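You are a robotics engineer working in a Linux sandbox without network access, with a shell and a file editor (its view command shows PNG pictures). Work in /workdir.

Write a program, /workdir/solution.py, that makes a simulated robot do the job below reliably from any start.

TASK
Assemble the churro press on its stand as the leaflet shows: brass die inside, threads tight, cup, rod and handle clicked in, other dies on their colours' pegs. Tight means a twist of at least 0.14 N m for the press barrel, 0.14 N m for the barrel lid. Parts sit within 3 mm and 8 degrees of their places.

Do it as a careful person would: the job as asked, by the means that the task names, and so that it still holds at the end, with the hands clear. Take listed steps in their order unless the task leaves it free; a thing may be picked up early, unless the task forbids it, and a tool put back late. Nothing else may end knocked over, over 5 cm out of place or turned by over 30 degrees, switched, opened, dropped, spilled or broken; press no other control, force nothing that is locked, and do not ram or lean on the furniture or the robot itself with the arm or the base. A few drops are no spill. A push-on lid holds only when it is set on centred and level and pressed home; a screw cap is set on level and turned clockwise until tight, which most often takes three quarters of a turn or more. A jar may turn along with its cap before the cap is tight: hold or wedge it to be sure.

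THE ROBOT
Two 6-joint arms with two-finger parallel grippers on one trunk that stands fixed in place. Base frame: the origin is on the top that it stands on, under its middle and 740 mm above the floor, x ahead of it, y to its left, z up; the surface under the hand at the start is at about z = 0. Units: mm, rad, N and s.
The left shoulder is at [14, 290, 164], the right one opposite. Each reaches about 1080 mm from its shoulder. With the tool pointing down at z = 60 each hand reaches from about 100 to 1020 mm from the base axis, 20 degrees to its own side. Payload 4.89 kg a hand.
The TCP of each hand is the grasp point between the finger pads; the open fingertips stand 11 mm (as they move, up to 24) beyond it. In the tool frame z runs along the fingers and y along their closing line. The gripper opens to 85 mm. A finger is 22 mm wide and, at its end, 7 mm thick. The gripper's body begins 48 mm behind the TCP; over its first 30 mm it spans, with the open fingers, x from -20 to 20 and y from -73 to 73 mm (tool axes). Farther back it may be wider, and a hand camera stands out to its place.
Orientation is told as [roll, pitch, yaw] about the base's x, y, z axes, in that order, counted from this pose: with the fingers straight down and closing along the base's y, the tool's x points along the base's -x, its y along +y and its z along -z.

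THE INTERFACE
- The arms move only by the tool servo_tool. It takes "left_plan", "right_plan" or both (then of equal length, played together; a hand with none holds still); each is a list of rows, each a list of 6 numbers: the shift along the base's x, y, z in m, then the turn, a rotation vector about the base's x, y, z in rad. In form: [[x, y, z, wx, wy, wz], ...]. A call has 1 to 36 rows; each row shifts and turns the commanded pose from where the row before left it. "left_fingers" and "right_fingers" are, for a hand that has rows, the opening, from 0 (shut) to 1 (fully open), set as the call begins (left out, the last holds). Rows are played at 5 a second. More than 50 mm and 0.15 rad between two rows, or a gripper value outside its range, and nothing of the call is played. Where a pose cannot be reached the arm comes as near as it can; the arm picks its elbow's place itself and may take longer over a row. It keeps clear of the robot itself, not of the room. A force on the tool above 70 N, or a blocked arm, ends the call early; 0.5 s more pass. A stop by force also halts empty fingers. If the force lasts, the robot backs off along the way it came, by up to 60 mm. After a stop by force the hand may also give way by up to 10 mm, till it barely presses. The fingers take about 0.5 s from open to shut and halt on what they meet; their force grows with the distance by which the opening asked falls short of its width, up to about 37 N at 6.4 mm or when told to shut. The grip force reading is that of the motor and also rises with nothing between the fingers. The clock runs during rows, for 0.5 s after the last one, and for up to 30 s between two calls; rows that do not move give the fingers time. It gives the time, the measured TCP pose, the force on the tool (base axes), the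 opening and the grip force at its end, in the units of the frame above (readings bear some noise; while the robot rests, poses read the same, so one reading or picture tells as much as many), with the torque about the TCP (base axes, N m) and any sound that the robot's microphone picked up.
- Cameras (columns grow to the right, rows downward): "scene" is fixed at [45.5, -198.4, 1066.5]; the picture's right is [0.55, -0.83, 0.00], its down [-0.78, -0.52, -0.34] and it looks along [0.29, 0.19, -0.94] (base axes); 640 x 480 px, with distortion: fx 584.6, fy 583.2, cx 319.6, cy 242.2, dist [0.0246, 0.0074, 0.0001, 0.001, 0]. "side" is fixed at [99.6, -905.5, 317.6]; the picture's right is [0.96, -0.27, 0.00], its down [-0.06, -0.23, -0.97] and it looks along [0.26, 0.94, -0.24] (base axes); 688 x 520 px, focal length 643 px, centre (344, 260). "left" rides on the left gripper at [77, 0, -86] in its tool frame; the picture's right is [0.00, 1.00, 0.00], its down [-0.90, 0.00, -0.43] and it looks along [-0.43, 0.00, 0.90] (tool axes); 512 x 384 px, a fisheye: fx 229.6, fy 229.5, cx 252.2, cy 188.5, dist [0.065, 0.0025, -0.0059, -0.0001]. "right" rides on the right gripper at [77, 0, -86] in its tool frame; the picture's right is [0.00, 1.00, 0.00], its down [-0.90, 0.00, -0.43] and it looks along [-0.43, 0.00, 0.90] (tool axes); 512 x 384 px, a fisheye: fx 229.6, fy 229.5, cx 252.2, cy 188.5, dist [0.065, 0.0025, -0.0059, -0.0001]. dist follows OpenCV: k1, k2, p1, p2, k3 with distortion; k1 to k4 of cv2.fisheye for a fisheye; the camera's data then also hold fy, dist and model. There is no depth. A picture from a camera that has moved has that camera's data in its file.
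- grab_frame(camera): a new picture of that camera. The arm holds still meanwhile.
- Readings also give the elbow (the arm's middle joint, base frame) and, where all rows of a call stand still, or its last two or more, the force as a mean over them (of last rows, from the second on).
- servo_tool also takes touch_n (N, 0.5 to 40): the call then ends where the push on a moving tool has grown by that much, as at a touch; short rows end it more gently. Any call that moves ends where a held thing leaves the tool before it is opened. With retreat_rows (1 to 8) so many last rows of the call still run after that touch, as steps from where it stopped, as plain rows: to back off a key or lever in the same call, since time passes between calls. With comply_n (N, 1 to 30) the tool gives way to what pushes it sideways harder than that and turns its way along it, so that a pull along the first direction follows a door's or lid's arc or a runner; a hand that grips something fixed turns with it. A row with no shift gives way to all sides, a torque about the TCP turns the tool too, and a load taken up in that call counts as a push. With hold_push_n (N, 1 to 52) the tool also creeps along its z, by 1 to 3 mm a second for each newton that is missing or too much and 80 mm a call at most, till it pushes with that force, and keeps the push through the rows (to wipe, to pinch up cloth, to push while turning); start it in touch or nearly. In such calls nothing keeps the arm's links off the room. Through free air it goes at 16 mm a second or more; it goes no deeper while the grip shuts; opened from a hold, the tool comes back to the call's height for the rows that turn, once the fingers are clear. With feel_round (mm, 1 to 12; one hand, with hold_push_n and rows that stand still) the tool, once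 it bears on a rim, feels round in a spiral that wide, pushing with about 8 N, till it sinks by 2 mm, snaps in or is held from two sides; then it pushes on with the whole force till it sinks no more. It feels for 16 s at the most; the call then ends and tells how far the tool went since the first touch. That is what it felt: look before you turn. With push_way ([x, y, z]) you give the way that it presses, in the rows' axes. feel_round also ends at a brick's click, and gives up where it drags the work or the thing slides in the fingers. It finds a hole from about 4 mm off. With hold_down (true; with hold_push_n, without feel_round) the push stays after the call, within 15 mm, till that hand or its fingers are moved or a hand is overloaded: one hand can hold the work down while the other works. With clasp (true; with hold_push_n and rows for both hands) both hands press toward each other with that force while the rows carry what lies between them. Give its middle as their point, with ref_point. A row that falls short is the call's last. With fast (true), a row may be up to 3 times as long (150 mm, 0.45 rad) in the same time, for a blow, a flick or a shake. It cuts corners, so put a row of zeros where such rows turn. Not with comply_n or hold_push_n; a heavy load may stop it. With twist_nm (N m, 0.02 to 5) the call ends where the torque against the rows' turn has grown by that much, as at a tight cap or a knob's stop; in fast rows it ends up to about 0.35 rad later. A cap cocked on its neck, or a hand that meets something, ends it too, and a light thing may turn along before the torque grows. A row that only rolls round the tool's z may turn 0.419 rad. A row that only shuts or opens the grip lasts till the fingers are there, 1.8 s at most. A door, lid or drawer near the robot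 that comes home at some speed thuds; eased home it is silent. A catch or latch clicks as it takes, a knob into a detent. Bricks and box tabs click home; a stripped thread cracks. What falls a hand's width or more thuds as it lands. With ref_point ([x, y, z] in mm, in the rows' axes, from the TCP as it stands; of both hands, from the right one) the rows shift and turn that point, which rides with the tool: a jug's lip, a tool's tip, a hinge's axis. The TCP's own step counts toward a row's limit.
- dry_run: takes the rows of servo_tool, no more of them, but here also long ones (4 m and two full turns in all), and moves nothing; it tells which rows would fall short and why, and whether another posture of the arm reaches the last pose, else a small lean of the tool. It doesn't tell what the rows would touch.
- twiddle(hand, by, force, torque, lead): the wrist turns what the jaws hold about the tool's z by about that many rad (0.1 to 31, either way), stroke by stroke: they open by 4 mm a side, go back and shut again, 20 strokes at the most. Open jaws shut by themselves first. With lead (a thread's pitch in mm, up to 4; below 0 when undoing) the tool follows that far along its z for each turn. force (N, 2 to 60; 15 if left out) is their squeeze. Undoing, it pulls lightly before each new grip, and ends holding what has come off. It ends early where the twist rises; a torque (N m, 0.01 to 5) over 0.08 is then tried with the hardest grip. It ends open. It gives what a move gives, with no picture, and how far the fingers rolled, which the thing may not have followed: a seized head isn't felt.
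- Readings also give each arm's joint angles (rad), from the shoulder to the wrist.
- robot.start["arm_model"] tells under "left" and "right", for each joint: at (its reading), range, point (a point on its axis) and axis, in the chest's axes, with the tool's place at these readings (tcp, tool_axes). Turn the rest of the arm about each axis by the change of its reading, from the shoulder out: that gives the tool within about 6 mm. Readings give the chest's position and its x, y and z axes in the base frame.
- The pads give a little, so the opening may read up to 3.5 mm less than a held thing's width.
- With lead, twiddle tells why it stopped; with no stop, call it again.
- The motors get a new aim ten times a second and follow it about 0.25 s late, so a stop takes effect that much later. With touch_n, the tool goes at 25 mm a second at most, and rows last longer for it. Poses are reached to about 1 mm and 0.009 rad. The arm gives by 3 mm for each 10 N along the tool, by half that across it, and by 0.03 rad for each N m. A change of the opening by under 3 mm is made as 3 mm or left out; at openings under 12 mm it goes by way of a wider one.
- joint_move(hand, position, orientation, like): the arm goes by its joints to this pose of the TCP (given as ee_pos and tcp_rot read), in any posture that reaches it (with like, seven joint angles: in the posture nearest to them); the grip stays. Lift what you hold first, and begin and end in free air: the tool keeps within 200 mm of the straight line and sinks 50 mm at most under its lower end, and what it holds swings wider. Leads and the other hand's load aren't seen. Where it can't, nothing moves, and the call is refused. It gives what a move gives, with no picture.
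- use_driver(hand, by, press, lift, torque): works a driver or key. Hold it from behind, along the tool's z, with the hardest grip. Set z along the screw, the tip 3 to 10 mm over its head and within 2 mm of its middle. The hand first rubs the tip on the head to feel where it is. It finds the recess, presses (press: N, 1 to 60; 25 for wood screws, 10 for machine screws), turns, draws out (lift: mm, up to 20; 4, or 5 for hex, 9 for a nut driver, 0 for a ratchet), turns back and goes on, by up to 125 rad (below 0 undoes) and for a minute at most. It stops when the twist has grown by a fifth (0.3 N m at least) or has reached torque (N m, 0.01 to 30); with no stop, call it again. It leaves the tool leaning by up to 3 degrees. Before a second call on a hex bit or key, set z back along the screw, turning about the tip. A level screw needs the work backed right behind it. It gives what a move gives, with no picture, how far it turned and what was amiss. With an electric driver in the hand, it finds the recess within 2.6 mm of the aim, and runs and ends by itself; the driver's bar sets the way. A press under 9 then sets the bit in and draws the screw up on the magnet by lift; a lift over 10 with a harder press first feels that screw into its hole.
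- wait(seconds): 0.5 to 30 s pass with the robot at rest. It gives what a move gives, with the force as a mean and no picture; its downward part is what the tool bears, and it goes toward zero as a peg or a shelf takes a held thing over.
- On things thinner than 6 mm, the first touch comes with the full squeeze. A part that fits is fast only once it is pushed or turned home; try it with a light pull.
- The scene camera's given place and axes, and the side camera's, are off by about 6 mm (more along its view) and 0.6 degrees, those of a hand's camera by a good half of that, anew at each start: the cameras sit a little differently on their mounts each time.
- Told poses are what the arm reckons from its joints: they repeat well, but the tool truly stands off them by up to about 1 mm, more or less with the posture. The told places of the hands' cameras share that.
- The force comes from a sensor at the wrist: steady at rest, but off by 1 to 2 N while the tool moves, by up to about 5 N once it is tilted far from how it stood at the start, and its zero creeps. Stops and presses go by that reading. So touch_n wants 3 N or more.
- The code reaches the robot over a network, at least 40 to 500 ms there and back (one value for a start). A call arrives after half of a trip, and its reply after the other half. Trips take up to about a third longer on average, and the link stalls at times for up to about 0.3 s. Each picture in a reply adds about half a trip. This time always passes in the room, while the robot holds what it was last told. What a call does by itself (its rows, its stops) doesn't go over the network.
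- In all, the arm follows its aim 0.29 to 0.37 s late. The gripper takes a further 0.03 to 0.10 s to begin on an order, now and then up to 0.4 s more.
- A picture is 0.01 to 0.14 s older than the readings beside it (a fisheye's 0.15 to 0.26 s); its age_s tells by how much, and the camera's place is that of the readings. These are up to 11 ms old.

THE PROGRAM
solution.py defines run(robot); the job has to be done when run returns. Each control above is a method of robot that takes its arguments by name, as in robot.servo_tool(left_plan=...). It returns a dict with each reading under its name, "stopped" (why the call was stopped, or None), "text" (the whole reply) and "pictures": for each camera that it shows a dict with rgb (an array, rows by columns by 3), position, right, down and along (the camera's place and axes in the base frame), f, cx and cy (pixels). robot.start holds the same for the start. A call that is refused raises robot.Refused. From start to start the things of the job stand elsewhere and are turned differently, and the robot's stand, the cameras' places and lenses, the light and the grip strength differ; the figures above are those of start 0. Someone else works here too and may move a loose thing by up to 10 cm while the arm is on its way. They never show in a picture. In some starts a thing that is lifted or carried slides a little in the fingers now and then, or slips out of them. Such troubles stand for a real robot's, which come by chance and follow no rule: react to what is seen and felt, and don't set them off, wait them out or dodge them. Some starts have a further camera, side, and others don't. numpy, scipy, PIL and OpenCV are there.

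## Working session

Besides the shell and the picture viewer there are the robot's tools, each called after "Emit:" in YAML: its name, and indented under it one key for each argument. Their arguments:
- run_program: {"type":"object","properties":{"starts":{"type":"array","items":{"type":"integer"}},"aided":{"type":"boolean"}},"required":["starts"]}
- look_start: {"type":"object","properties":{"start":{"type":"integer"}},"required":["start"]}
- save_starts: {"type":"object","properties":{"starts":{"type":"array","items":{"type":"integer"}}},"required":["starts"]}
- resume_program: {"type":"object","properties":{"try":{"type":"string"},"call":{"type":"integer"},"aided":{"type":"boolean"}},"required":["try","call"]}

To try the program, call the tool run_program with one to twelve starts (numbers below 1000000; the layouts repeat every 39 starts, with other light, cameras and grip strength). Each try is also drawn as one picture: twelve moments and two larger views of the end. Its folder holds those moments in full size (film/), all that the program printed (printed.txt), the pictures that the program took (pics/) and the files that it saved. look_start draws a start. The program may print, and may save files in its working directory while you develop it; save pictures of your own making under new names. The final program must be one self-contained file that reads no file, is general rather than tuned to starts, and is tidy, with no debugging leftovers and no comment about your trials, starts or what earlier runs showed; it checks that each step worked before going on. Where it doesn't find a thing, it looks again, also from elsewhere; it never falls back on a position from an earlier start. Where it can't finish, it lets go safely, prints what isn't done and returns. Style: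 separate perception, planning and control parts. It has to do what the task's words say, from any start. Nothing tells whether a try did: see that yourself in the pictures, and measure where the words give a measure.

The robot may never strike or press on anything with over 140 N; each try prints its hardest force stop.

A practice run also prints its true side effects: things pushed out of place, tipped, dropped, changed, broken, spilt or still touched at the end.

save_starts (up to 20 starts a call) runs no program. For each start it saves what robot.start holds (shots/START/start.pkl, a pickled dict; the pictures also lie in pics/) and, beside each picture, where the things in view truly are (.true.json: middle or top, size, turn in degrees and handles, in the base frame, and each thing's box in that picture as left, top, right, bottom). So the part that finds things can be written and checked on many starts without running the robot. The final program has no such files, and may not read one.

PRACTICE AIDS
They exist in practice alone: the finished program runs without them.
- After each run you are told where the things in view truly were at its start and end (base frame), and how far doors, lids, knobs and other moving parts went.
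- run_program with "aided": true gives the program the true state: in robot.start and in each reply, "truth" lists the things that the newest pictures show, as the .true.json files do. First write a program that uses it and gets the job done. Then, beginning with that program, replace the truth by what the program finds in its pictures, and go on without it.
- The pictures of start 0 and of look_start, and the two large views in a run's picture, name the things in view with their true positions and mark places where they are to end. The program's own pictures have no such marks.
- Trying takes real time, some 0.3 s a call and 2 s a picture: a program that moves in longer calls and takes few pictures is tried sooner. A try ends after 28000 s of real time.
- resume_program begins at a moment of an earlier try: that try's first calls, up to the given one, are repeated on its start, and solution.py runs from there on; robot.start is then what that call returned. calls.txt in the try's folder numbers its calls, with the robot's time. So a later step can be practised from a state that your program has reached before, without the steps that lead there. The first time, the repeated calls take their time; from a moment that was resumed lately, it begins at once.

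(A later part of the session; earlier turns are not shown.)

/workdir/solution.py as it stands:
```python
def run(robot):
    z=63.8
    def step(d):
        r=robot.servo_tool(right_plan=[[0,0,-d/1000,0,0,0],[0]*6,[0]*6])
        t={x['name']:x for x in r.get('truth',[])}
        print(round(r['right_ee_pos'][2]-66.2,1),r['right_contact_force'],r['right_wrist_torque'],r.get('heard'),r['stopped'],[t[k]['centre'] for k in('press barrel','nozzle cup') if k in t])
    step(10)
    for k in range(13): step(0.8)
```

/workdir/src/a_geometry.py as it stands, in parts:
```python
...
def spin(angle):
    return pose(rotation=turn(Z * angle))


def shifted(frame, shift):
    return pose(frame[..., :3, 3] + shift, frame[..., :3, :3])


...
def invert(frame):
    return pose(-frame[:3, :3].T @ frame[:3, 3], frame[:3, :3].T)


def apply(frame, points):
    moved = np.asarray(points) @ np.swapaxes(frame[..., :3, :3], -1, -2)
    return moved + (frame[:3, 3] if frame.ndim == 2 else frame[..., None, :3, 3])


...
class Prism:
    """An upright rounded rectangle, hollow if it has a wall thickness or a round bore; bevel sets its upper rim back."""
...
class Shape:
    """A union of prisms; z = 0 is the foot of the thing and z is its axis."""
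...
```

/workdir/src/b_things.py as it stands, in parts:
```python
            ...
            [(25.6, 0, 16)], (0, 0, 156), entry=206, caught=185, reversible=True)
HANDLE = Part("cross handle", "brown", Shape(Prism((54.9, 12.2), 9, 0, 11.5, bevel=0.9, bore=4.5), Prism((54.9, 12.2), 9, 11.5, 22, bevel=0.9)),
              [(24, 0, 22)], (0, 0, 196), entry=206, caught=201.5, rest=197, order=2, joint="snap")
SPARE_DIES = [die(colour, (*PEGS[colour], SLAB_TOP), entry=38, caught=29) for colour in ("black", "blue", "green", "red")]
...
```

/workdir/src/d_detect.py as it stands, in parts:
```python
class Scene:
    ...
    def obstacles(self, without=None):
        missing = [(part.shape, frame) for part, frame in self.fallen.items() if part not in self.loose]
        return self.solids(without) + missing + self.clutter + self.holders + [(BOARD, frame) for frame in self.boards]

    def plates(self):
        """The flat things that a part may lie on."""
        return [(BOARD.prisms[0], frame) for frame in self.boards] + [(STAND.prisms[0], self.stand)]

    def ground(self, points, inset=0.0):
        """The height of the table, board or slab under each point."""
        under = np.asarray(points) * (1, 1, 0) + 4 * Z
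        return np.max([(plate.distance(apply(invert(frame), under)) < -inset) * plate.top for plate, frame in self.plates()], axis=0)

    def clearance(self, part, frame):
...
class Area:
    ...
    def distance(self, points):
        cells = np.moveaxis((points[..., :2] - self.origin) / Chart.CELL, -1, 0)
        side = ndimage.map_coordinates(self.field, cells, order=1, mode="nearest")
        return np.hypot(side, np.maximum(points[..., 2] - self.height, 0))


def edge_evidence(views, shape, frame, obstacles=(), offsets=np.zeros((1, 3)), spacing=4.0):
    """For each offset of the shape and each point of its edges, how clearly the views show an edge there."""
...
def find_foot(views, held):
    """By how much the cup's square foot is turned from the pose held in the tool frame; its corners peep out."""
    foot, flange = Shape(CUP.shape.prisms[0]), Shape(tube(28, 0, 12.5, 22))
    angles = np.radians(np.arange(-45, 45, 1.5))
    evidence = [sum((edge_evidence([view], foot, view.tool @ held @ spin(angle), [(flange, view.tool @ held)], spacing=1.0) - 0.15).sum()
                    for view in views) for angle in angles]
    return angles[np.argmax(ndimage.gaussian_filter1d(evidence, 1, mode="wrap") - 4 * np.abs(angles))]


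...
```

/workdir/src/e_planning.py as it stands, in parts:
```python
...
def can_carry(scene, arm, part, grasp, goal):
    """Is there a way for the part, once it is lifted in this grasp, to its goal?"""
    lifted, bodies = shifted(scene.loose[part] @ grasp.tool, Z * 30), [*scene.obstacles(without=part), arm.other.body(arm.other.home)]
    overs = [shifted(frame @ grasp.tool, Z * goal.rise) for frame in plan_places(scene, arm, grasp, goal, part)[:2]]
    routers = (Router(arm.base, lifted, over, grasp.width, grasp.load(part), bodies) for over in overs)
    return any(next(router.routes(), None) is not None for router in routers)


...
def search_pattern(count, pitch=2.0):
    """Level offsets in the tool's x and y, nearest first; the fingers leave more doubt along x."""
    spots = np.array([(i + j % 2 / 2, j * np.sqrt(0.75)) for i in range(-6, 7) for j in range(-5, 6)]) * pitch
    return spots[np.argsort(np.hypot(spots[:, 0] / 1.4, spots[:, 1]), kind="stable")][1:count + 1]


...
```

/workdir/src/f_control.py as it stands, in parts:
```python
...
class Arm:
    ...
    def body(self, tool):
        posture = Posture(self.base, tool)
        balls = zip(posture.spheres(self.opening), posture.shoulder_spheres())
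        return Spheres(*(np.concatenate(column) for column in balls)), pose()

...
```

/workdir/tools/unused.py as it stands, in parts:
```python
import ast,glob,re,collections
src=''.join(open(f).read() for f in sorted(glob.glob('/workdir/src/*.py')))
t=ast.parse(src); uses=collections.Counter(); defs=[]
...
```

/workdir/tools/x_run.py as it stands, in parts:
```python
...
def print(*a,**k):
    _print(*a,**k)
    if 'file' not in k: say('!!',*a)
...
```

```bash
cd /workdir; cat src/f_control.py src/g_look.py
```

```text
# ============================================================================
# Control
# ============================================================================

STILL = [0.0] * 6
AXIAL_STIFFNESS, LATERAL_STIFFNESS = 3.3, 6.7   # N/mm


class Trouble(Exception):
    """A step went wrong; looking again and trying anew may mend it."""


class Link:
    """The robot's newest readings, and how many joints were heard to click in and not to come out again."""

    def __init__(self, robot):
        self.robot, self.readings, self.clicks = robot, dict(robot.start), 0

    def call(self, control, **arguments):
        try:
            reply = getattr(self.robot, control)(**arguments)
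        except self.robot.Refused as refusal:
            raise Trouble(f"{control} was refused: {refusal}") from refusal
        self.readings.update(reply)
        heard = str(reply.get("heard"))
        self.clicks += heard.count("snap") + heard.count("click") - heard.count("pop")
        return reply


def row_between(start, goal):
    return [*((goal[:3, 3] - start[:3, 3]) / 1000).tolist(), *turn_vector(goal[:3, :3] @ start[:3, :3].T).tolist()]


def rows_along(tools, pace, turn_pace=0.13):
    """Rows of servo_tool through the poses, at pace mm or turn_pace rad a row."""
    rotations = Rotation.from_matrix(tools[:, :3, :3])
    effort = np.maximum(np.linalg.norm(np.diff(tools[:, :3, 3], axis=0), axis=1) / pace,
                        (rotations[1:] * rotations[:-1].inv()).magnitude() / turn_pace)
    clock = np.append(0, np.cumsum(effort + 1e-9))
    ticks = np.linspace(0, clock[-1], int(np.ceil(clock[-1])) + 1)
    marks = pose(np.column_stack([np.interp(ticks, clock, column) for column in tools[:, :3, 3].T]),
                 Slerp(clock, rotations)(ticks).as_matrix())
    return [row_between(a, b) for a, b in zip(marks, marks[1:])]


class Arm:
    """One arm with its gripper, wrist sensor and camera."""

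    def __init__(self, link, side):
        self.link, self.side = link, side
        shoulder = link.readings["arm_model"][side]["point"][0]
        self.base = np.array(link.readings["chest position"]) + shoulder @ np.array(link.readings["chest axes"])
        self.home = pose((450, np.sign(self.base[1]) * 450, 320), tool_rotation(0, 0.3))
        self.aim, self.other = self.tool, None
        self.mount = invert(self.tool) @ told_pose(link.readings["pictures"][side])
        self.zero = np.zeros(6)
        self.held, self.grasp, self.load_views = None, None, []

    def reading(self, name):
        return np.array(self.link.readings[f"{self.side}_{name}"], float)

    @property
    def tool(self):
        return pose(self.reading("ee_pos"), Rotation.from_euler("xyz", self.reading("tcp_rot")).as_matrix() @ TOOL_DOWN)

    @property
    def opening(self):
        return float(np.clip(self.reading("grip_width"), 0, FULL_OPENING))

    @property
    def force(self):
        return self.reading("contact_force") - self.zero[:3]

    @property
    def twist(self):
        return self.reading("wrist_torque")[2] - self.zero[5]

    @property
    def roll(self):
        return float(Posture(self.base, self.aim).roll)

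    @property
    def load(self):
        """The pose of the held part."""
        return self.tool @ invert(self.grasp.tool)

    def regard(self, load):
        """Takes note that the held part truly is at this pose."""
        self.grasp = Grasp(invert(load) @ self.tool, self.grasp.width)

    @property
    def is_empty(self):
        """Have the fingers, told to shut, met each other?"""
        return self.opening < 3

    def spans(self, width):
        return width - 5 < self.opening < width + 3

    def body(self, tool):
        posture = Posture(self.base, tool)
        balls = zip(posture.spheres(self.opening), posture.shoulder_spheres())
        return Spheres(*(np.concatenate(column) for column in balls)), pose()

    def travel_cost(self, tools):
        return (0.05 * np.abs(Posture(self.base, tools).roll - self.roll)
                + np.linalg.norm(tools[:, :3, 3] - self.aim[:3, 3], axis=1) / 2000)

    def play(self, rows, **options):
        """Plays the rows and tells why they were stopped, if they were."""
        for first in range(0, len(rows), 36):
            batch = rows[first:first + 36]
            stopped = self.link.call("servo_tool", **{f"{self.side}_plan": batch}, **options)["stopped"]
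            if stopped or "hold_push_n" in options:
                self.aim = self.tool
            else:
                for row in batch:
                    self.aim = pose(self.aim[:3, 3] + 1000 * np.array(row[:3]), turn(row[3:]) @ self.aim[:3, :3])
            if stopped:
                return stopped
        return None

    def follow(self, tools, pace, rest=0):
        stopped = self.play(rows_along(np.concatenate([[self.aim], tools]), pace) + [STILL] * rest)
        if stopped:
            raise Trouble(f"the {self.side} arm was stopped: {stopped}")

    def move(self, goal, pace=20, rest=0):
        self.follow([goal], pace, rest)

    def settle(self, goal, way):
        """Comes to goal along way; the last step makes up for what the arm fell short before."""
        for back in (4, 0):
            self.move(shifted(goal, -back * way), 12, rest=1)
            self.aim = self.tool

    def can_follow(self, tools):
        marks = [self.aim, *(tools[k] for k in np.unique(np.linspace(0, len(tools) - 1, 14).astype(int)))]
        rows = [row_between(a, b) for a, b in zip(marks, marks[1:])]
        try:
            return "fall short" not in self.link.call("dry_run", **{f"{self.side}_plan": rows})["text"]
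        except Trouble:
            return False

    def travel(self, goal, bodies, then=()):
        """Goes to goal by a free way, if there is one and the poses in then can be reached from it."""
        load = self.grasp.load(self.held) if self.held else np.zeros((0, 3))
        bodies = [*bodies, self.other.body(self.other.tool)]
        for legs in itertools.islice(Router(self.base, self.aim, goal, self.opening, load, bodies).routes(), 4):
            if self.can_follow(np.concatenate([*legs, [goal, *then]])):
                for leg in legs:
                    sinking = leg[-1][2, 3] < leg[0][2, 3] - 1 and leg is legs[-1]
                    self.follow(leg, 25 if self.held or sinking else 38, rest=2 * (leg is legs[-1]))
                return True
        return False

    def set_opening(self, opening):
        self.play([STILL] * 3, **{f"{self.side}_fingers": float(np.clip(opening / FULL_OPENING, 0, 1))})

    def tare(self):
        self.play([STILL] * 2)
        self.zero = np.append(self.reading("contact_force"), self.reading("wrist_torque"))

    def touch(self, goal, force=4.0, pace=2.5):
        """Creeps towards goal and tells whether something stopped the hand."""
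        return bool(self.play(rows_along(np.stack([self.aim, goal]), pace) + [STILL], touch_n=force))

    def give_way(self, least=2.0, axes=(1, 1, 1)):
        """Yields along the given base axes till the hand is pushed by less than least."""
        for _ in range(4):
            force = self.force * axes
            if norm(force) < least:
                break
            along = self.aim[:3, 2] * (force @ self.aim[:3, 2])
            step = along / AXIAL_STIFFNESS + (force - along) / LATERAL_STIFFNESS
            self.play([[*(np.clip(step * axes, -15, 15) / 1000).tolist(), 0.0, 0.0, 0.0], STILL, STILL])
        self.aim = self.tool

    def hop(self, spot):
        """Lifts the hand a little, and sets it down in the pose spot, at whatever height it touches."""
        up = shifted(self.aim, Z * 3.5)
        over = shifted(spot, Z * (up[2, 3] - spot[2, 3]))
        rows = [row_between(self.aim, up), *rows_along(np.stack([up, over]), 15), *[[0.0, 0.0, -0.0022, 0.0, 0.0, 0.0]] * 4]
        self.play(rows + [STILL], touch_n=3.0)

    def nestle(self, bottom):
        """Pushes down lightly and yields to all sides, so that a chamfer leads the held part in, down to bottom."""
        for _ in range(4):
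            height = self.load[2, 3]
            self.play([STILL] * 10, hold_push_n=6, push_way=[0, 0, -1], comply_n=1)
            if not bottom < self.load[2, 3] < height - 0.8:
                break
        if self.load[2, 3] < bottom - 1:
            self.move(shifted(self.aim, Z * (bottom - self.load[2, 3])), pace=5, rest=1)

    def push_home(self, clicks, limit, travel):
        """Pushes down step by step till so many joints in all have clicked in."""
        start = self.tool[2, 3]
        for _ in range(30):
            if self.link.clicks >= clicks or self.force[2] > limit or start - self.tool[2, 3] > travel:
                break
            if self.play([[0.0, 0.0, -0.0012, 0.0, 0.0, 0.0], STILL, STILL]):
                break

    def twist_about(self, point, angle, pace, twist):
        """Turns about the upright through point under a light push, and tells whether the twist stopped it."""
        steps = [pose(point) @ spin(a) @ pose(-point) @ self.aim for a in np.linspace(0, angle, int(abs(angle) / pace) + 2)]
        rows = [row_between(a, b) for a, b in zip(steps, steps[1:])]
        return bool(self.play(rows, hold_push_n=4, push_way=[0, 0, -1], twist_nm=twist))

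    def tighten(self, twist):
        """Turns on in small steps till the twist is reached, and tells whether it was."""
        for _ in range(30):
            if self.twist > twist:
                return True
            if self.roll < 0.03 - Posture.ROLL_LIMIT:
                break
            self.play([[0.0, 0.0, 0.0, 0.0, 0.0, -0.0105], STILL, STILL])
        return False

    def photograph(self):
        picture = self.link.call("grab_frame", camera=self.side)["pictures"][self.side]
        return View(picture, self.mount, self.tool, self.opening)


# ============================================================================
# Looking about
# ============================================================================

UNSEEN = [(Shape(box((-100, 800), (-700, 700), (0, 145))), pose()), (Shape(box((560, 800), (-400, 400), (0, 265))), pose())]
SURVEY_POSES = (((450, 450, 320), 0.3), ((440, 170, 300), 0.15), ((270, 130, 290), 0.45), ((330, 380, 290), 0.6))
SURVEY_SHIFTS = ((0, 0, 0), (-50, -60, 40), (60, 40, 60))
CALIBRATION_POSES = ((-1.5, 0, 190, 25), (0, -0.35, 190, -10), (0, 0, 190, 25), (1.5, 0.35, 180, 50))


class Watcher:
    """Takes the hand cameras to where they see a thing, and keeps the scene up to date."""

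    def __init__(self, arms, scene):
        self.arms, self.scene, self.first_views = arms, scene, []

    def obstacles(self):
        return self.scene.obstacles() + (UNSEEN if self.scene.beyond is None else [])

    def park(self, arm):
        if norm(arm.aim[:3, 3] - arm.home[:3, 3]) > 5 and not arm.travel(arm.home, self.obstacles()):
            arm.move(shifted(arm.aim, Z * np.clip(400 - arm.aim[2, 3], 0, 80)))
            if not arm.travel(arm.home, self.obstacles()):
                raise Trouble(f"the {arm.side} arm finds no way back")

    def go(self, arm, tool, opening=None, then=()):
        """Takes the arm to a pose, with the other one out of the way, and tells whether it could."""
        self.park(arm.other)
        if opening is not None and abs(opening - arm.opening) > 3:
            if not fingers_free(self.scene, arm, opening):
                self.park(arm)
            arm.set_opening(opening)
        return arm.travel(tool, self.obstacles(), then)

    def overview(self, shift=(0, 0, 0)):
        """Views of the whole table, by arm."""
        views = {arm: [] for arm in self.arms}
        for arm in self.arms:
            self.park(arm)
            for position, pitch in SURVEY_POSES:
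                position = np.add(position, shift) * (1, np.sign(arm.base[1]), 1)
                if self.go(arm, pose(position, tool_rotation(0, pitch)), FULL_OPENING):
                    views[arm].append(arm.photograph())
        return views

    def survey(self):
        """Finds the stand, calibrates the cameras on it, and then finds everything else."""
        scene = self.scene
        for arm in self.arms:
            arm.move(shifted(arm.aim, Z * max(340 - arm.aim[2, 3], 0)), 30)
        for shift in SURVEY_SHIFTS:
            own = self.overview(shift)
            views = sum(own.values(), [])
            scene.stand = find_stand(views, scene)
            if scene.stand is not None:
                break
        else:
            raise Trouble("the stand is not to be seen")
        find_furnishings(views, scene)
        find_parts(views, scene, PARTS)
        for arm in self.arms[::-1]:
            self.calibrate(arm, own[arm])
        find_furnishings(views, scene)
        find_parts(views, scene, PARTS)
        self.first_views = views

    def calibrate(self, arm, views):
        centre = self.scene.stand[:3, 3]
        for yaw, pitch, height, offset in CALIBRATION_POSES:
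            yaw += bearing(centre - arm.base) / 2
            for share in (1, 0.6):
                tool = pose(centre + offset * heading(share * yaw) + height * Z, tool_rotation(share * yaw, pitch))
                if stands_free(self.scene, arm, tool) and self.go(arm, tool):
                    views = [*views, arm.photograph()]
                    break
        arm.mount, stand = calibrate(views, arm.mount, self.scene.stand)
        self.scene.stand = shifted(stand, -Z * stand[2, 3])

    def close_views(self, thing, shape, frame):
        """A few views of a thing from different sides, if possible by the nearer arm."""
        views, count = [], 3 if thing in self.scene.tumbled else 2
        for arm in sorted(self.arms, key=lambda arm: norm(arm.base - frame[:3, 3])):
            for _ in range(count - len(views)):
                for tool in plan_views(self.scene, arm, thing, shape, frame, views)[:5]:
                    if self.go(arm, tool, FULL_OPENING):
                        views.append(arm.photograph())
                        break
        return views

    def missed(self, views, middle):
        """The loose parts near middle that the views show to be gone from their places."""
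        gone = []
        for part, frame in self.scene.loose.items():
            obstacles = nearby(self.scene.solids(without=part), frame[:3, 3])
            showing = [view for view in views if view.sees(apply(frame, part.core), obstacles).mean() > 0.8]
            if showing and norm(frame[:3, 3] - middle) < 160:
                if edge_agreement(showing, part.shape, frame, obstacles, grid(3, 1)).max() < 0.2:
                    gone.append(part)
        return gone

    def locate(self, part):
        """Brings the pose of a loose part up to date: by close views, and by a search where it has gone."""
        scene = self.scene
        if part in scene.loose and self.inspect(part, scene.loose[part]):
            return
        for shift in SURVEY_SHIFTS:
            self.search(shift)
            if any(self.inspect(part, places[part]) for places in (scene.loose, scene.fallen) if part in places):
                return
            scene.tumbled.add(part)
        scene.doubted[part] = []
        raise Trouble("it is not to be seen")

    def inspect(self, part, frame):
        """Looks closely for a part around a pose, and again where it turns out to be; tells whether it was found."""
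        scene = self.scene
        for _ in range(3):
            middle, others = apply(frame, part.shape.middle), {p: place for p, place in scene.loose.items() if p is not part}
            views = self.close_views(part, part.shape, frame)
            if views:
                find_parts(views, scene, {part, *self.missed(views, middle)}, least=0.3, centre=middle, half=(170, 170))
                scene.loose = {**others, **scene.loose}
            if not views or part not in scene.loose:
                break
            frame = scene.loose[part]
            if norm(apply(frame, part.shape.middle) - middle) < 25:
                return True
        self.doubt(part, frame)
        return False

    def doubt(self, part, frame):
        """Forgets where a part was thought to be, so that it is searched for anew."""
        self.scene.loose.pop(part, None)
        self.scene.doubted[part].append(frame[:3, 3])

    def search(self, shift=(0, 0, 0)):
        """Looks over the whole table for the stand and the parts that are not mounted."""
        scene, known = self.scene, dict(self.scene.loose)
        views = sum(self.overview(shift).values(), [])
        for view in views:
            view.before = next((first for first in self.first_views if is_near(first.tool, view.tool, 5, 0.05)), None)
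        scene.witnesses, stand = views, find_stand(views, scene)
        if stand is not None:
            scene.stand = stand
        find_parts(views, scene, [part for part in PARTS if part not in scene.mounted])
        scene.loose = {**known, **scene.loose}

    def confirm(self, arm, part):
        """Corrects the place of a loose part by this arm's own camera, and tells whether it is still there."""
        view, frame = arm.photograph(), self.scene.loose[part]
        obstacles = nearby(self.scene.solids(without=part), frame[:3, 3])
        fit = level_fit([view], part.shape, frame, (5, 3, 2, 1.5), obstacles, spread=(2, 2, 1e-4))
        offsets = grid(24, 1.5)
        agreement, aside = edge_agreement([view], part.shape, fit.pose, obstacles, offsets), np.hypot(*offsets.T[:2]) > 3.1
        if fit.support < 0.3 or difference(fit.pose, frame)[0] > 4 or agreement[~aside].max() < 0.9 * agreement[aside].max():
            return False
        self.scene.loose[part] = fit.pose
        return True

    def check_hold(self, arm, view):
        """Corrects the grasp by what the camera shows of the held part."""
        arm.regard(find_held(view, arm.held, arm.load))
        if arm.held is CUP and len(arm.load_views) < 2:
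            self.check_foot(arm, view)

    def check_foot(self, arm, view):
        """Corrects the turn of the held cup, by this view and the earlier ones since it was gripped."""
        arm.load_views.append(view)
        arm.regard(arm.load @ spin(find_foot(arm.load_views, invert(arm.grasp.tool))))

    def check_press(self, arm, view):
        """Corrects the stand's pose by this arm's own camera."""
        scene = self.scene
        hiding = [(arm.held.shape, arm.load)] if arm.held else []
        fit = Fit([view], scene.press(), lambda x: shifted(scene.stand @ spin(x[3]), x[:3]), (3, 3, 3, 0.02),
                  (6, 4, 2.5, 1.5, 1.5), hiding)
        stand = fit.pose if fit.support > 0.35 else find_stand([view], scene, centre=scene.stand[:3, 3], half=(240, 240))
        if stand is None:
            self.search()
            raise Trouble("the stand is not where it was")
        scene.stand = shifted(stand, -Z * stand[2, 3])

    def is_seated(self, views, part):
        """Do the views show a mounted part at its seat?"""
        frame = self.scene.stand @ pose(self.scene.mounted[part])
        obstacles = self.scene.solids(without=part)
        fit = level_fit(views, part.shape, frame, (4, 2.5, 1.5), obstacles, spread=(1.5, 1.5, 0.02 if part.oblong else 1e-4))
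        colour = colour_agreement(views, apply(fit.pose, part.core), part.colour, obstacles)
        return fit.support + 0.3 * min(colour, 0.5) > 0.55 and difference(fit.pose, frame)[0] < 4
```

```bash
cd /workdir; cat src/h_job.py
```

```text
# ============================================================================
# The job
# ============================================================================

ATTEMPTS, PATIENCE = 12, 1200.0   # for each part; s
THREAD_PITCH, LEAST_TURN, TIGHT = 3.0, 7.0, 0.32   # mm, rad, N m
# For the parts that click in: the opening and the height on the part at which the fingertips press on it.
PRESSING = {CUP: (16, 24), ROD: (0, 135), HANDLE: (0, 22)}


class Assembler:
    """Takes each part in turn to its seat, and mends what goes wrong on the way."""

    def __init__(self, robot):
        self.link, self.scene = Link(robot), Scene()
        self.arms = [Arm(self.link, "left"), Arm(self.link, "right")]
        self.arms[0].other, self.arms[1].other = self.arms[::-1]
        self.watcher = Watcher(self.arms, self.scene)
        self.done, self.failed_grips, self.misses, self.clicks_due = set(), [], 0, 0
        self.turned = {part: 0.0 for part in PARTS}

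    def holder(self):
        return next((arm for arm in self.arms if arm.held), None)

    def mount(self, part):
        """Gets a part onto its seat and fastens it; tells whether that worked."""
        self.misses, self.clicks_due, began = 0, self.link.clicks + 1, self.link.readings["clock"]
        for _ in range(ATTEMPTS):
            try:
                if part not in self.scene.mounted:
                    self.set_on(self.holder() or self.fetch(part))
                if part not in self.done:
                    self.fasten(part)
                return True
            except Trouble as trouble:
                print(f"{part.name}: {trouble}")
                self.note_losses()
            if self.link.readings["clock"] > began + PATIENCE:
                break
        return False

    def note_losses(self):
        """Takes note of a part that has slipped out of the fingers."""
        arm, scene = self.holder(), self.scene
        if arm:
            arm.play([STILL] * 4)
        if arm and arm.is_empty:
            part, load, arm.held = arm.held, arm.load, None
            seat = seat_goal(scene, part).frame
            aside = norm((load - seat)[:2, 3])
            if aside < {"slide": 4, "loose": 45}.get(part.joint, 0):   # it may have dropped into place
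                scene.mounted[part] = part.seat
            else:
                scene.fallen[part] = seat if aside < 45 else dropped(scene, part, load)
                scene.tumbled.add(part)

    def unmount(self, part):
        """Takes note that a part is not on its seat after all."""
        self.scene.loose[part] = self.scene.fallen[part] = self.scene.stand @ pose(self.scene.mounted.pop(part))
        self.scene.tumbled.add(part)
        self.done.discard(part)
        self.turned[part] = 0.0

    def fetch(self, part):
        """Picks a part up in a grasp that suits its seat, if need be after resting it elsewhere."""
        for _ in range(4):
            self.watcher.locate(part)
            goal, picks = plan_fetch(self.scene, self.arms, part)
            arm = self.pick(part, goal, picks)
            if goal.is_seat:
                return arm
            self.put_down(arm, goal)
        raise Trouble("it cannot be turned the right way up")

    def has_failed(self, tool):
        return any(is_near(tool, other, 15, 0.4) for other in self.failed_grips)

    def pick(self, part, goal, picks):
        scene, tried = self.scene, []
        for arm, grasp in sorted(picks, key=lambda pick: self.has_failed(scene.loose[part] @ pick[1].tool)):
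            target = scene.loose[part] @ grasp.tool
            if len(tried) > 10 or any(other is arm and difference(target, tool)[1] < 0.3 for other, tool in tried):
                continue
            tried.append((arm, target))
            if can_carry(scene, arm, part, grasp, goal):
                if self.watcher.go(arm, backed(target, APPROACH), grasp.approach_opening, then=[target]):
                    break
        else:
            self.watcher.doubt(part, scene.loose[part])
            raise Trouble("there is no way to grip it")
        if not self.watcher.confirm(arm, part):
            self.failed_grips.append(target)
            raise Trouble("it has moved")
        target = scene.loose[part] @ grasp.tool
        self.grip(arm, target, grasp.width, grasp.approach_opening)
        scene.take(part)
        off = invert(target) @ arm.tool
        arm.held = part
        arm.grasp = Grasp(grasp.tool @ pose(off[:3, 3] * (1, 0, 1), turn(turn_vector(off[:3, :3]) * Y)), grasp.width)
        arm.move(shifted(arm.aim, Z * 30), pace=6, rest=1)
        arm.load_views, view = [], arm.photograph()
        if part is CUP:
            self.watcher.check_foot(arm, view)
        return arm

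    def grip(self, arm, target, width, opening):
        """Feels the way in to target and closes the fingers there."""
        arm.settle(backed(target, 35), target[:3, 2])
        arm.tare()
        if arm.touch(target, force=5, pace=3.5):
            arm.give_way()
        if difference(arm.tool, target)[0] < 3.5:
            arm.set_opening(0)
            if arm.spans(width):
                return
            arm.set_opening(opening)
        arm.move(backed(target, APPROACH))
        self.failed_grips.append(target)
        raise Trouble("the fingers did not close on it")

    def hover(self, arm, goal_of):
        """Brings the held part right over its goal, going by what the camera shows there."""
        part = arm.held
        for _ in range(4):
            goal = goal_of()
            for frame in plan_places(self.scene, arm, arm.grasp, goal, part)[:6]:
                tool = frame @ arm.grasp.tool
                if self.watcher.go(arm, shifted(tool, Z * goal.rise), then=[tool]):
                    break
            else:
                return None
            if goal.is_seat and part.oblong:
                arm.move(arm.aim @ pose(30 * Y), pace=12, rest=2)   # it would hide its seat
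            view = arm.photograph()
            self.watcher.check_hold(arm, view)
            if goal.is_seat:
                self.watcher.check_press(arm, view)
            frame = goal_of().frame @ invert(goal.frame) @ frame
            if is_near(tool, frame @ arm.grasp.tool, 5, 0.05):
                arm.settle(shifted(frame @ arm.grasp.tool, Z * (goal.rise - HOVER / 2)), -Z)
                return frame
        raise Trouble("it does not stay in place over its goal")

    def let_go(self, arm, width):
        arm.give_way(least=2.5)
        arm.held = None
        for play in (9, 4):   # the fingers may be wedged against something beside the part
            arm.set_opening(width + play)
            arm.tare()
            if not arm.touch(backed(arm.aim, 12), force=8, pace=5):
                break
            arm.give_way()
        arm.move(backed(arm.aim, APPROACH - 12), rest=2)

    def put_down(self, arm, goal=None):
        """Rests the held part on a free place."""
        part = arm.held
        for goal in itertools.chain([goal] if goal else [], resting_goals(self.scene, part, arm.aim[:3, 3], spots=5)):
            frame = self.hover(arm, lambda: goal)
            if frame is not None:
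                arm.tare()
                arm.touch(shifted(frame @ arm.grasp.tool, -Z * 8))
                self.scene.loose[part] = arm.load
                if frame[2, 2] < 0.5 and part is not BARREL:
                    self.scene.tumbled.add(part)
                self.let_go(arm, arm.grasp.width)
                return
        raise Trouble("there is no place to put it down")

    def set_on(self, arm):
        """Lowers the held part onto its seat, pushes it home if it snaps in, and lets go."""
        part, scene = arm.held, self.scene
        frame = self.hover(arm, lambda: seat_goal(scene, part))
        if frame is None:
            self.put_down(arm)
            raise Trouble("it has to be gripped in another way")
        above = arm.aim
        if not self.lower(arm, frame):
            arm.move(shifted(arm.aim, Z * (above[2, 3] - arm.aim[2, 3])), pace=6)
            self.misses += 1
            if self.misses % 2 == 0:
                self.put_down(arm)
            raise Trouble("it does not go onto its seat")
        if part in (ROD, HANDLE):
            arm.push_home(self.clicks_due, limit=40, travel=9)
        scene.mounted[part] = np.append(part.seat[:2], part.rest if part.joint == "thread" else part.seat[2])
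        if part.joint == "snap" and self.link.clicks >= self.clicks_due:
            self.done.add(part)
        self.let_go(arm, arm.grasp.width)
        if part.joint == "loose" and self.watcher.is_seated([arm.photograph()], part):
            self.done.add(part)

    def lower(self, arm, frame):
        """Lowers the held part till it rests at frame, feeling for the way where it catches."""
        part, centre = arm.held, frame @ arm.grasp.tool
        bottom = frame[2, 3] - (0 if part.joint == "slide" else 6)
        across = turn(Z * bearing(centre[:3, 1]))[:, 1::-1]

        def sink():
            arm.touch(shifted(arm.aim, Z * (bottom - arm.load[2, 3])))

        def twist(angle):
            arm.twist_about(arm.load[:3, 3], angle, 0.02, 0.15)

        searches = [partial(arm.hop, shifted(centre, across @ offset)) for offset in search_pattern(min(8 + 12 * self.misses, 32))]
        if part is CUP:
            searches[4:4] = [partial(arm.hop, centre), *(partial(twist, angle) for angle in (-0.2, 0.4, 0.55, -1.5))]
        arm.tare()
        for search in [sink, *searches]:
            height = arm.load[2, 3]
            search()
            if search is not sink and arm.load[2, 3] < height - 4:
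                sink()
            if arm.load[2, 3] > min(part.caught, part.rest + 2):
                arm.nestle(bottom)
            if arm.is_empty:
                raise Trouble("it slipped out of the fingers")
            if arm.load[2, 3] < part.caught:
                return True
        return False

    def fasten(self, part):
        """Makes sure of a part that has been set on; the piston is borne out by the rod's click."""
        if part.joint == "thread":
            self.screw(part)
        elif part.joint == "loose":
            views = self.watcher.close_views(part, part.shape, seat_goal(self.scene, part).frame)
            if not self.watcher.is_seated(views, part):
                self.unmount(part)
                raise Trouble("it does not sit on its seat")
        elif part.joint == "snap" and not self.press(part):
            self.misses += 1
            if self.misses % 2 == 0:
                self.unmount(part)
            raise Trouble("it does not click in")
        self.done.add(part)

    def open_joints(self):
        """How many of the click joints that were made have been heard to come out again."""
        return max(len(self.done & PRESSING.keys()) - self.link.clicks, 0)

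    def secure(self):
        """Presses on the top of the press, and so on all its click joints, if one of them has come out."""
        if LID in self.done and self.open_joints():
            self.clicks_due = self.link.clicks + self.open_joints()
            try:
                self.press(HANDLE if HANDLE in self.done else ROD)
            except Trouble as trouble:
                print(trouble)

    def press(self, part):
        """Presses on a part with the fingertips, and tells whether the clicks that are due were heard."""
        opening, height = PRESSING[part]
        top = part.seat + Z * height
        point = apply(self.scene.stand, top)
        for arm, tool in plan_pressing(self.scene, self.arms, point, opening)[:6]:
            if self.watcher.go(arm, backed(tool, 35), opening, then=[tool]):
                break
        else:
            raise Trouble("there is no way to press it in")
        self.watcher.check_press(arm, arm.photograph())
        tool = shifted(tool, apply(self.scene.stand, top) - point)
        arm.settle(backed(tool, 14), -Z)
        arm.tare()
        arm.touch(backed(tool, -5))
        arm.push_home(self.clicks_due, limit=50, travel=6)
        arm.move(backed(tool, APPROACH), pace=10)
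        return self.link.clicks >= self.clicks_due

    def screw(self, part):
        """Turns a part that has been set on, stroke by stroke, till it is tight."""
        scene, width = self.scene, part.bands[0][0]
        for stroke, arm, tool in plan_screwing(scene, self.arms, part):
            if self.watcher.go(arm, backed(tool, APPROACH), width + 14, then=[tool]):
                break
        else:
            raise Trouble("there is no way to turn it")
        stand = scene.stand
        self.watcher.check_press(arm, arm.photograph())
        tool = shifted(tool, scene.stand[:3, 3] - stand[:3, 3])
        self.grip(arm, tool, width, width + 14)
        for _ in range(int(28 / stroke) + 1):
            arm.give_way(least=2, axes=(1, 1, 0))
            roll = arm.roll
            tight = arm.twist_about(arm.aim[:3, 3], -stroke, 0.14, 0.2) and arm.tighten(TIGHT)
            if tight and self.turned[part] + roll - arm.roll < LEAST_TURN:
                arm.twist_about(arm.aim[:3, 3], roll - arm.roll, 0.14, 0.7)   # it is cocked on its thread
                tight = False
            self.turned[part] += roll - arm.roll
            if tight:
                if part is BARREL and self.open_joints():
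                    arm.push_home(self.link.clicks + 1, limit=40, travel=5)
                self.let_go(arm, width)
                scene.mounted[part] = part.seat
                return
            arm.give_way(least=2)
            arm.set_opening(width + 10)
            sunk = min(THREAD_PITCH * self.turned[part] / (2 * np.pi), part.rest - part.seat[2])
            start = pose(np.append(arm.aim[:2, 3], tool[2, 3] - sunk), tool[:3, :3])
            arm.follow(line(arm.base, arm.aim, start)[1:], pace=10, rest=2)
            arm.tare()
            arm.set_opening(0)
        self.let_go(arm, width)
        self.unmount(part)
        raise Trouble("its thread does not take")

    def finish(self):
        """Leaves the hands empty and clear of the work."""
        for arm in self.arms:
            try:
                if arm.held:
                    self.put_down(arm)
                self.watcher.park(arm)
            except Trouble as trouble:
                print(trouble)


def run(robot):
    job = Assembler(robot)
    try:
        job.watcher.survey()
        for part in PARTS:
            if not job.mount(part):
                break
            job.secure()
    except Trouble as trouble:
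        print(trouble)
    job.finish()
    missing = [part.name for part in PARTS if part not in job.done]
    if job.open_joints():
        missing.append("a click that came undone")
    print("Not done: " + ", ".join(missing) if missing else "The churro press is assembled.")
```

```bash
cd /workdir; cat src/*.py > /tmp/before.py; cp -r src old/src_039
python3 - <<'E'
import re
def sub(f,old,new):
    p='/workdir/src/'+f; s=open(p).read(); assert s.count(old)==1,(f,old); open(p,'w').write(s.replace(old,new))
sub('b_things.py','''Shape(Prism((54.9, 12.2), 9, 0, 11.5, bevel=0.9, bore=4.5), Prism((54.9, 12.2), 9, 11.5, 22, bevel=0.9)),''',
'''Shape(Prism((54.9, 12.2), 9, 0, 11.5, bevel=0.9, bore=4.5),
                                             Prism((54.9, 12.2), 9, 11.5, 22, bevel=0.9)),''')
sub('d_detect.py','''        return np.max([(plate.distance(apply(invert(frame), under)) < -inset) * plate.top for plate, frame in self.plates()], axis=0)''',
'''        return np.max([(plate.distance(apply(invert(frame), under)) < -inset) * plate.top
                       for plate, frame in self.plates()], axis=0)''')
sub('d_detect.py','''    evidence = [sum((edge_evidence([view], foot, view.tool @ held @ spin(angle), [(flange, view.tool @ held)], spacing=1.0) - 0.15).sum()
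                    for view in views) for angle in angles]''',
'''    evidence = [sum((edge_evidence([view], foot, view.tool @ held @ spin(angle), [(flange, view.tool @ held)], spacing=1.0)
                     - 0.15).sum() for view in views) for angle in angles]''')
sub('e_planning.py','''    lifted, bodies = shifted(scene.loose[part] @ grasp.tool, Z * 30), [*scene.obstacles(without=part), arm.other.body(arm.other.home)]''',
'''    lifted = shifted(scene.loose[part] @ grasp.tool, Z * 30)
    bodies = [*scene.obstacles(without=part), arm.other.body(arm.other.home)]''')
sub('h_job.py','''        searches = [partial(arm.hop, shifted(centre, across @ offset)) for offset in search_pattern(min(8 + 12 * self.misses, 32))]''',
'''        offsets = search_pattern(min(8 + 12 * self.misses, 32))
        searches = [partial(arm.hop, shifted(centre, across @ offset)) for offset in offsets]''')
E
cat src/*.py > solution.py; python3 -m py_compile solution.py && echo compiled
python3 - <<'E'
import ast,difflib
a=ast.unparse(ast.parse(open('/tmp/before.py').read())).splitlines(); b=ast.unparse(ast.parse(open('/workdir/solution.py').read())).splitlines()
print('\n'.join(difflib.unified_diff(a,b,lineterm='',n=0)))
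E
awk 'length>130{print FNR": "length}' solution.py; grep -n -i -E "truth|open\(|pickle|debug|trial[s ]|TODO|start [0-9]" solution.py; wc -l solution.py; md5sum solution.py; tail -20 solution.py
```

```text
compiled
--- 
+++ 
@@ -1171 +1171,2 @@
-    lifted, bodies = (shifted(scene.loose[part] @ grasp.tool, Z * 30), [*scene.obstacles(without=part), arm.other.body(arm.other.home)])
+    lifted = shifted(scene.loose[part] @ grasp.tool, Z * 30)
+    bodies = [*scene.obstacles(without=part), arm.other.body(arm.other.home)]
@@ -1858 +1859,2 @@
-        searches = [partial(arm.hop, shifted(centre, across @ offset)) for offset in search_pattern(min(8 + 12 * self.misses, 32))]
+        offsets = search_pattern(min(8 + 12 * self.misses, 32))
+        searches = [partial(arm.hop, shifted(centre, across @ offset)) for offset in offsets]
881:                trial = shifted(turned(start, part.shape, turn(tilt / 2)), Z * random.normal(0, 5 * scale))
883:                trial = dropped(scene, part, start, [tilt])
1383:    trial = copy.copy(scene)
2190 solution.py
5125a5a11cf70925e292656650d95cd3  solution.py
                self.watcher.park(arm)
            except Trouble as trouble:
                print(trouble)


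def run(robot):
    job = Assembler(robot)
    try:
        job.watcher.survey()
        for part in PARTS:
            if not job.mount(part):
                break
            job.secure()
    except Trouble as trouble:
        print(trouble)
    job.finish()
    missing = [part.name for part in PARTS if part not in job.done]
    if job.open_joints():
        missing.append("a click that came undone")
    print("Not done: " + ", ".join(missing) if missing else "The churro press is assembled.")
```

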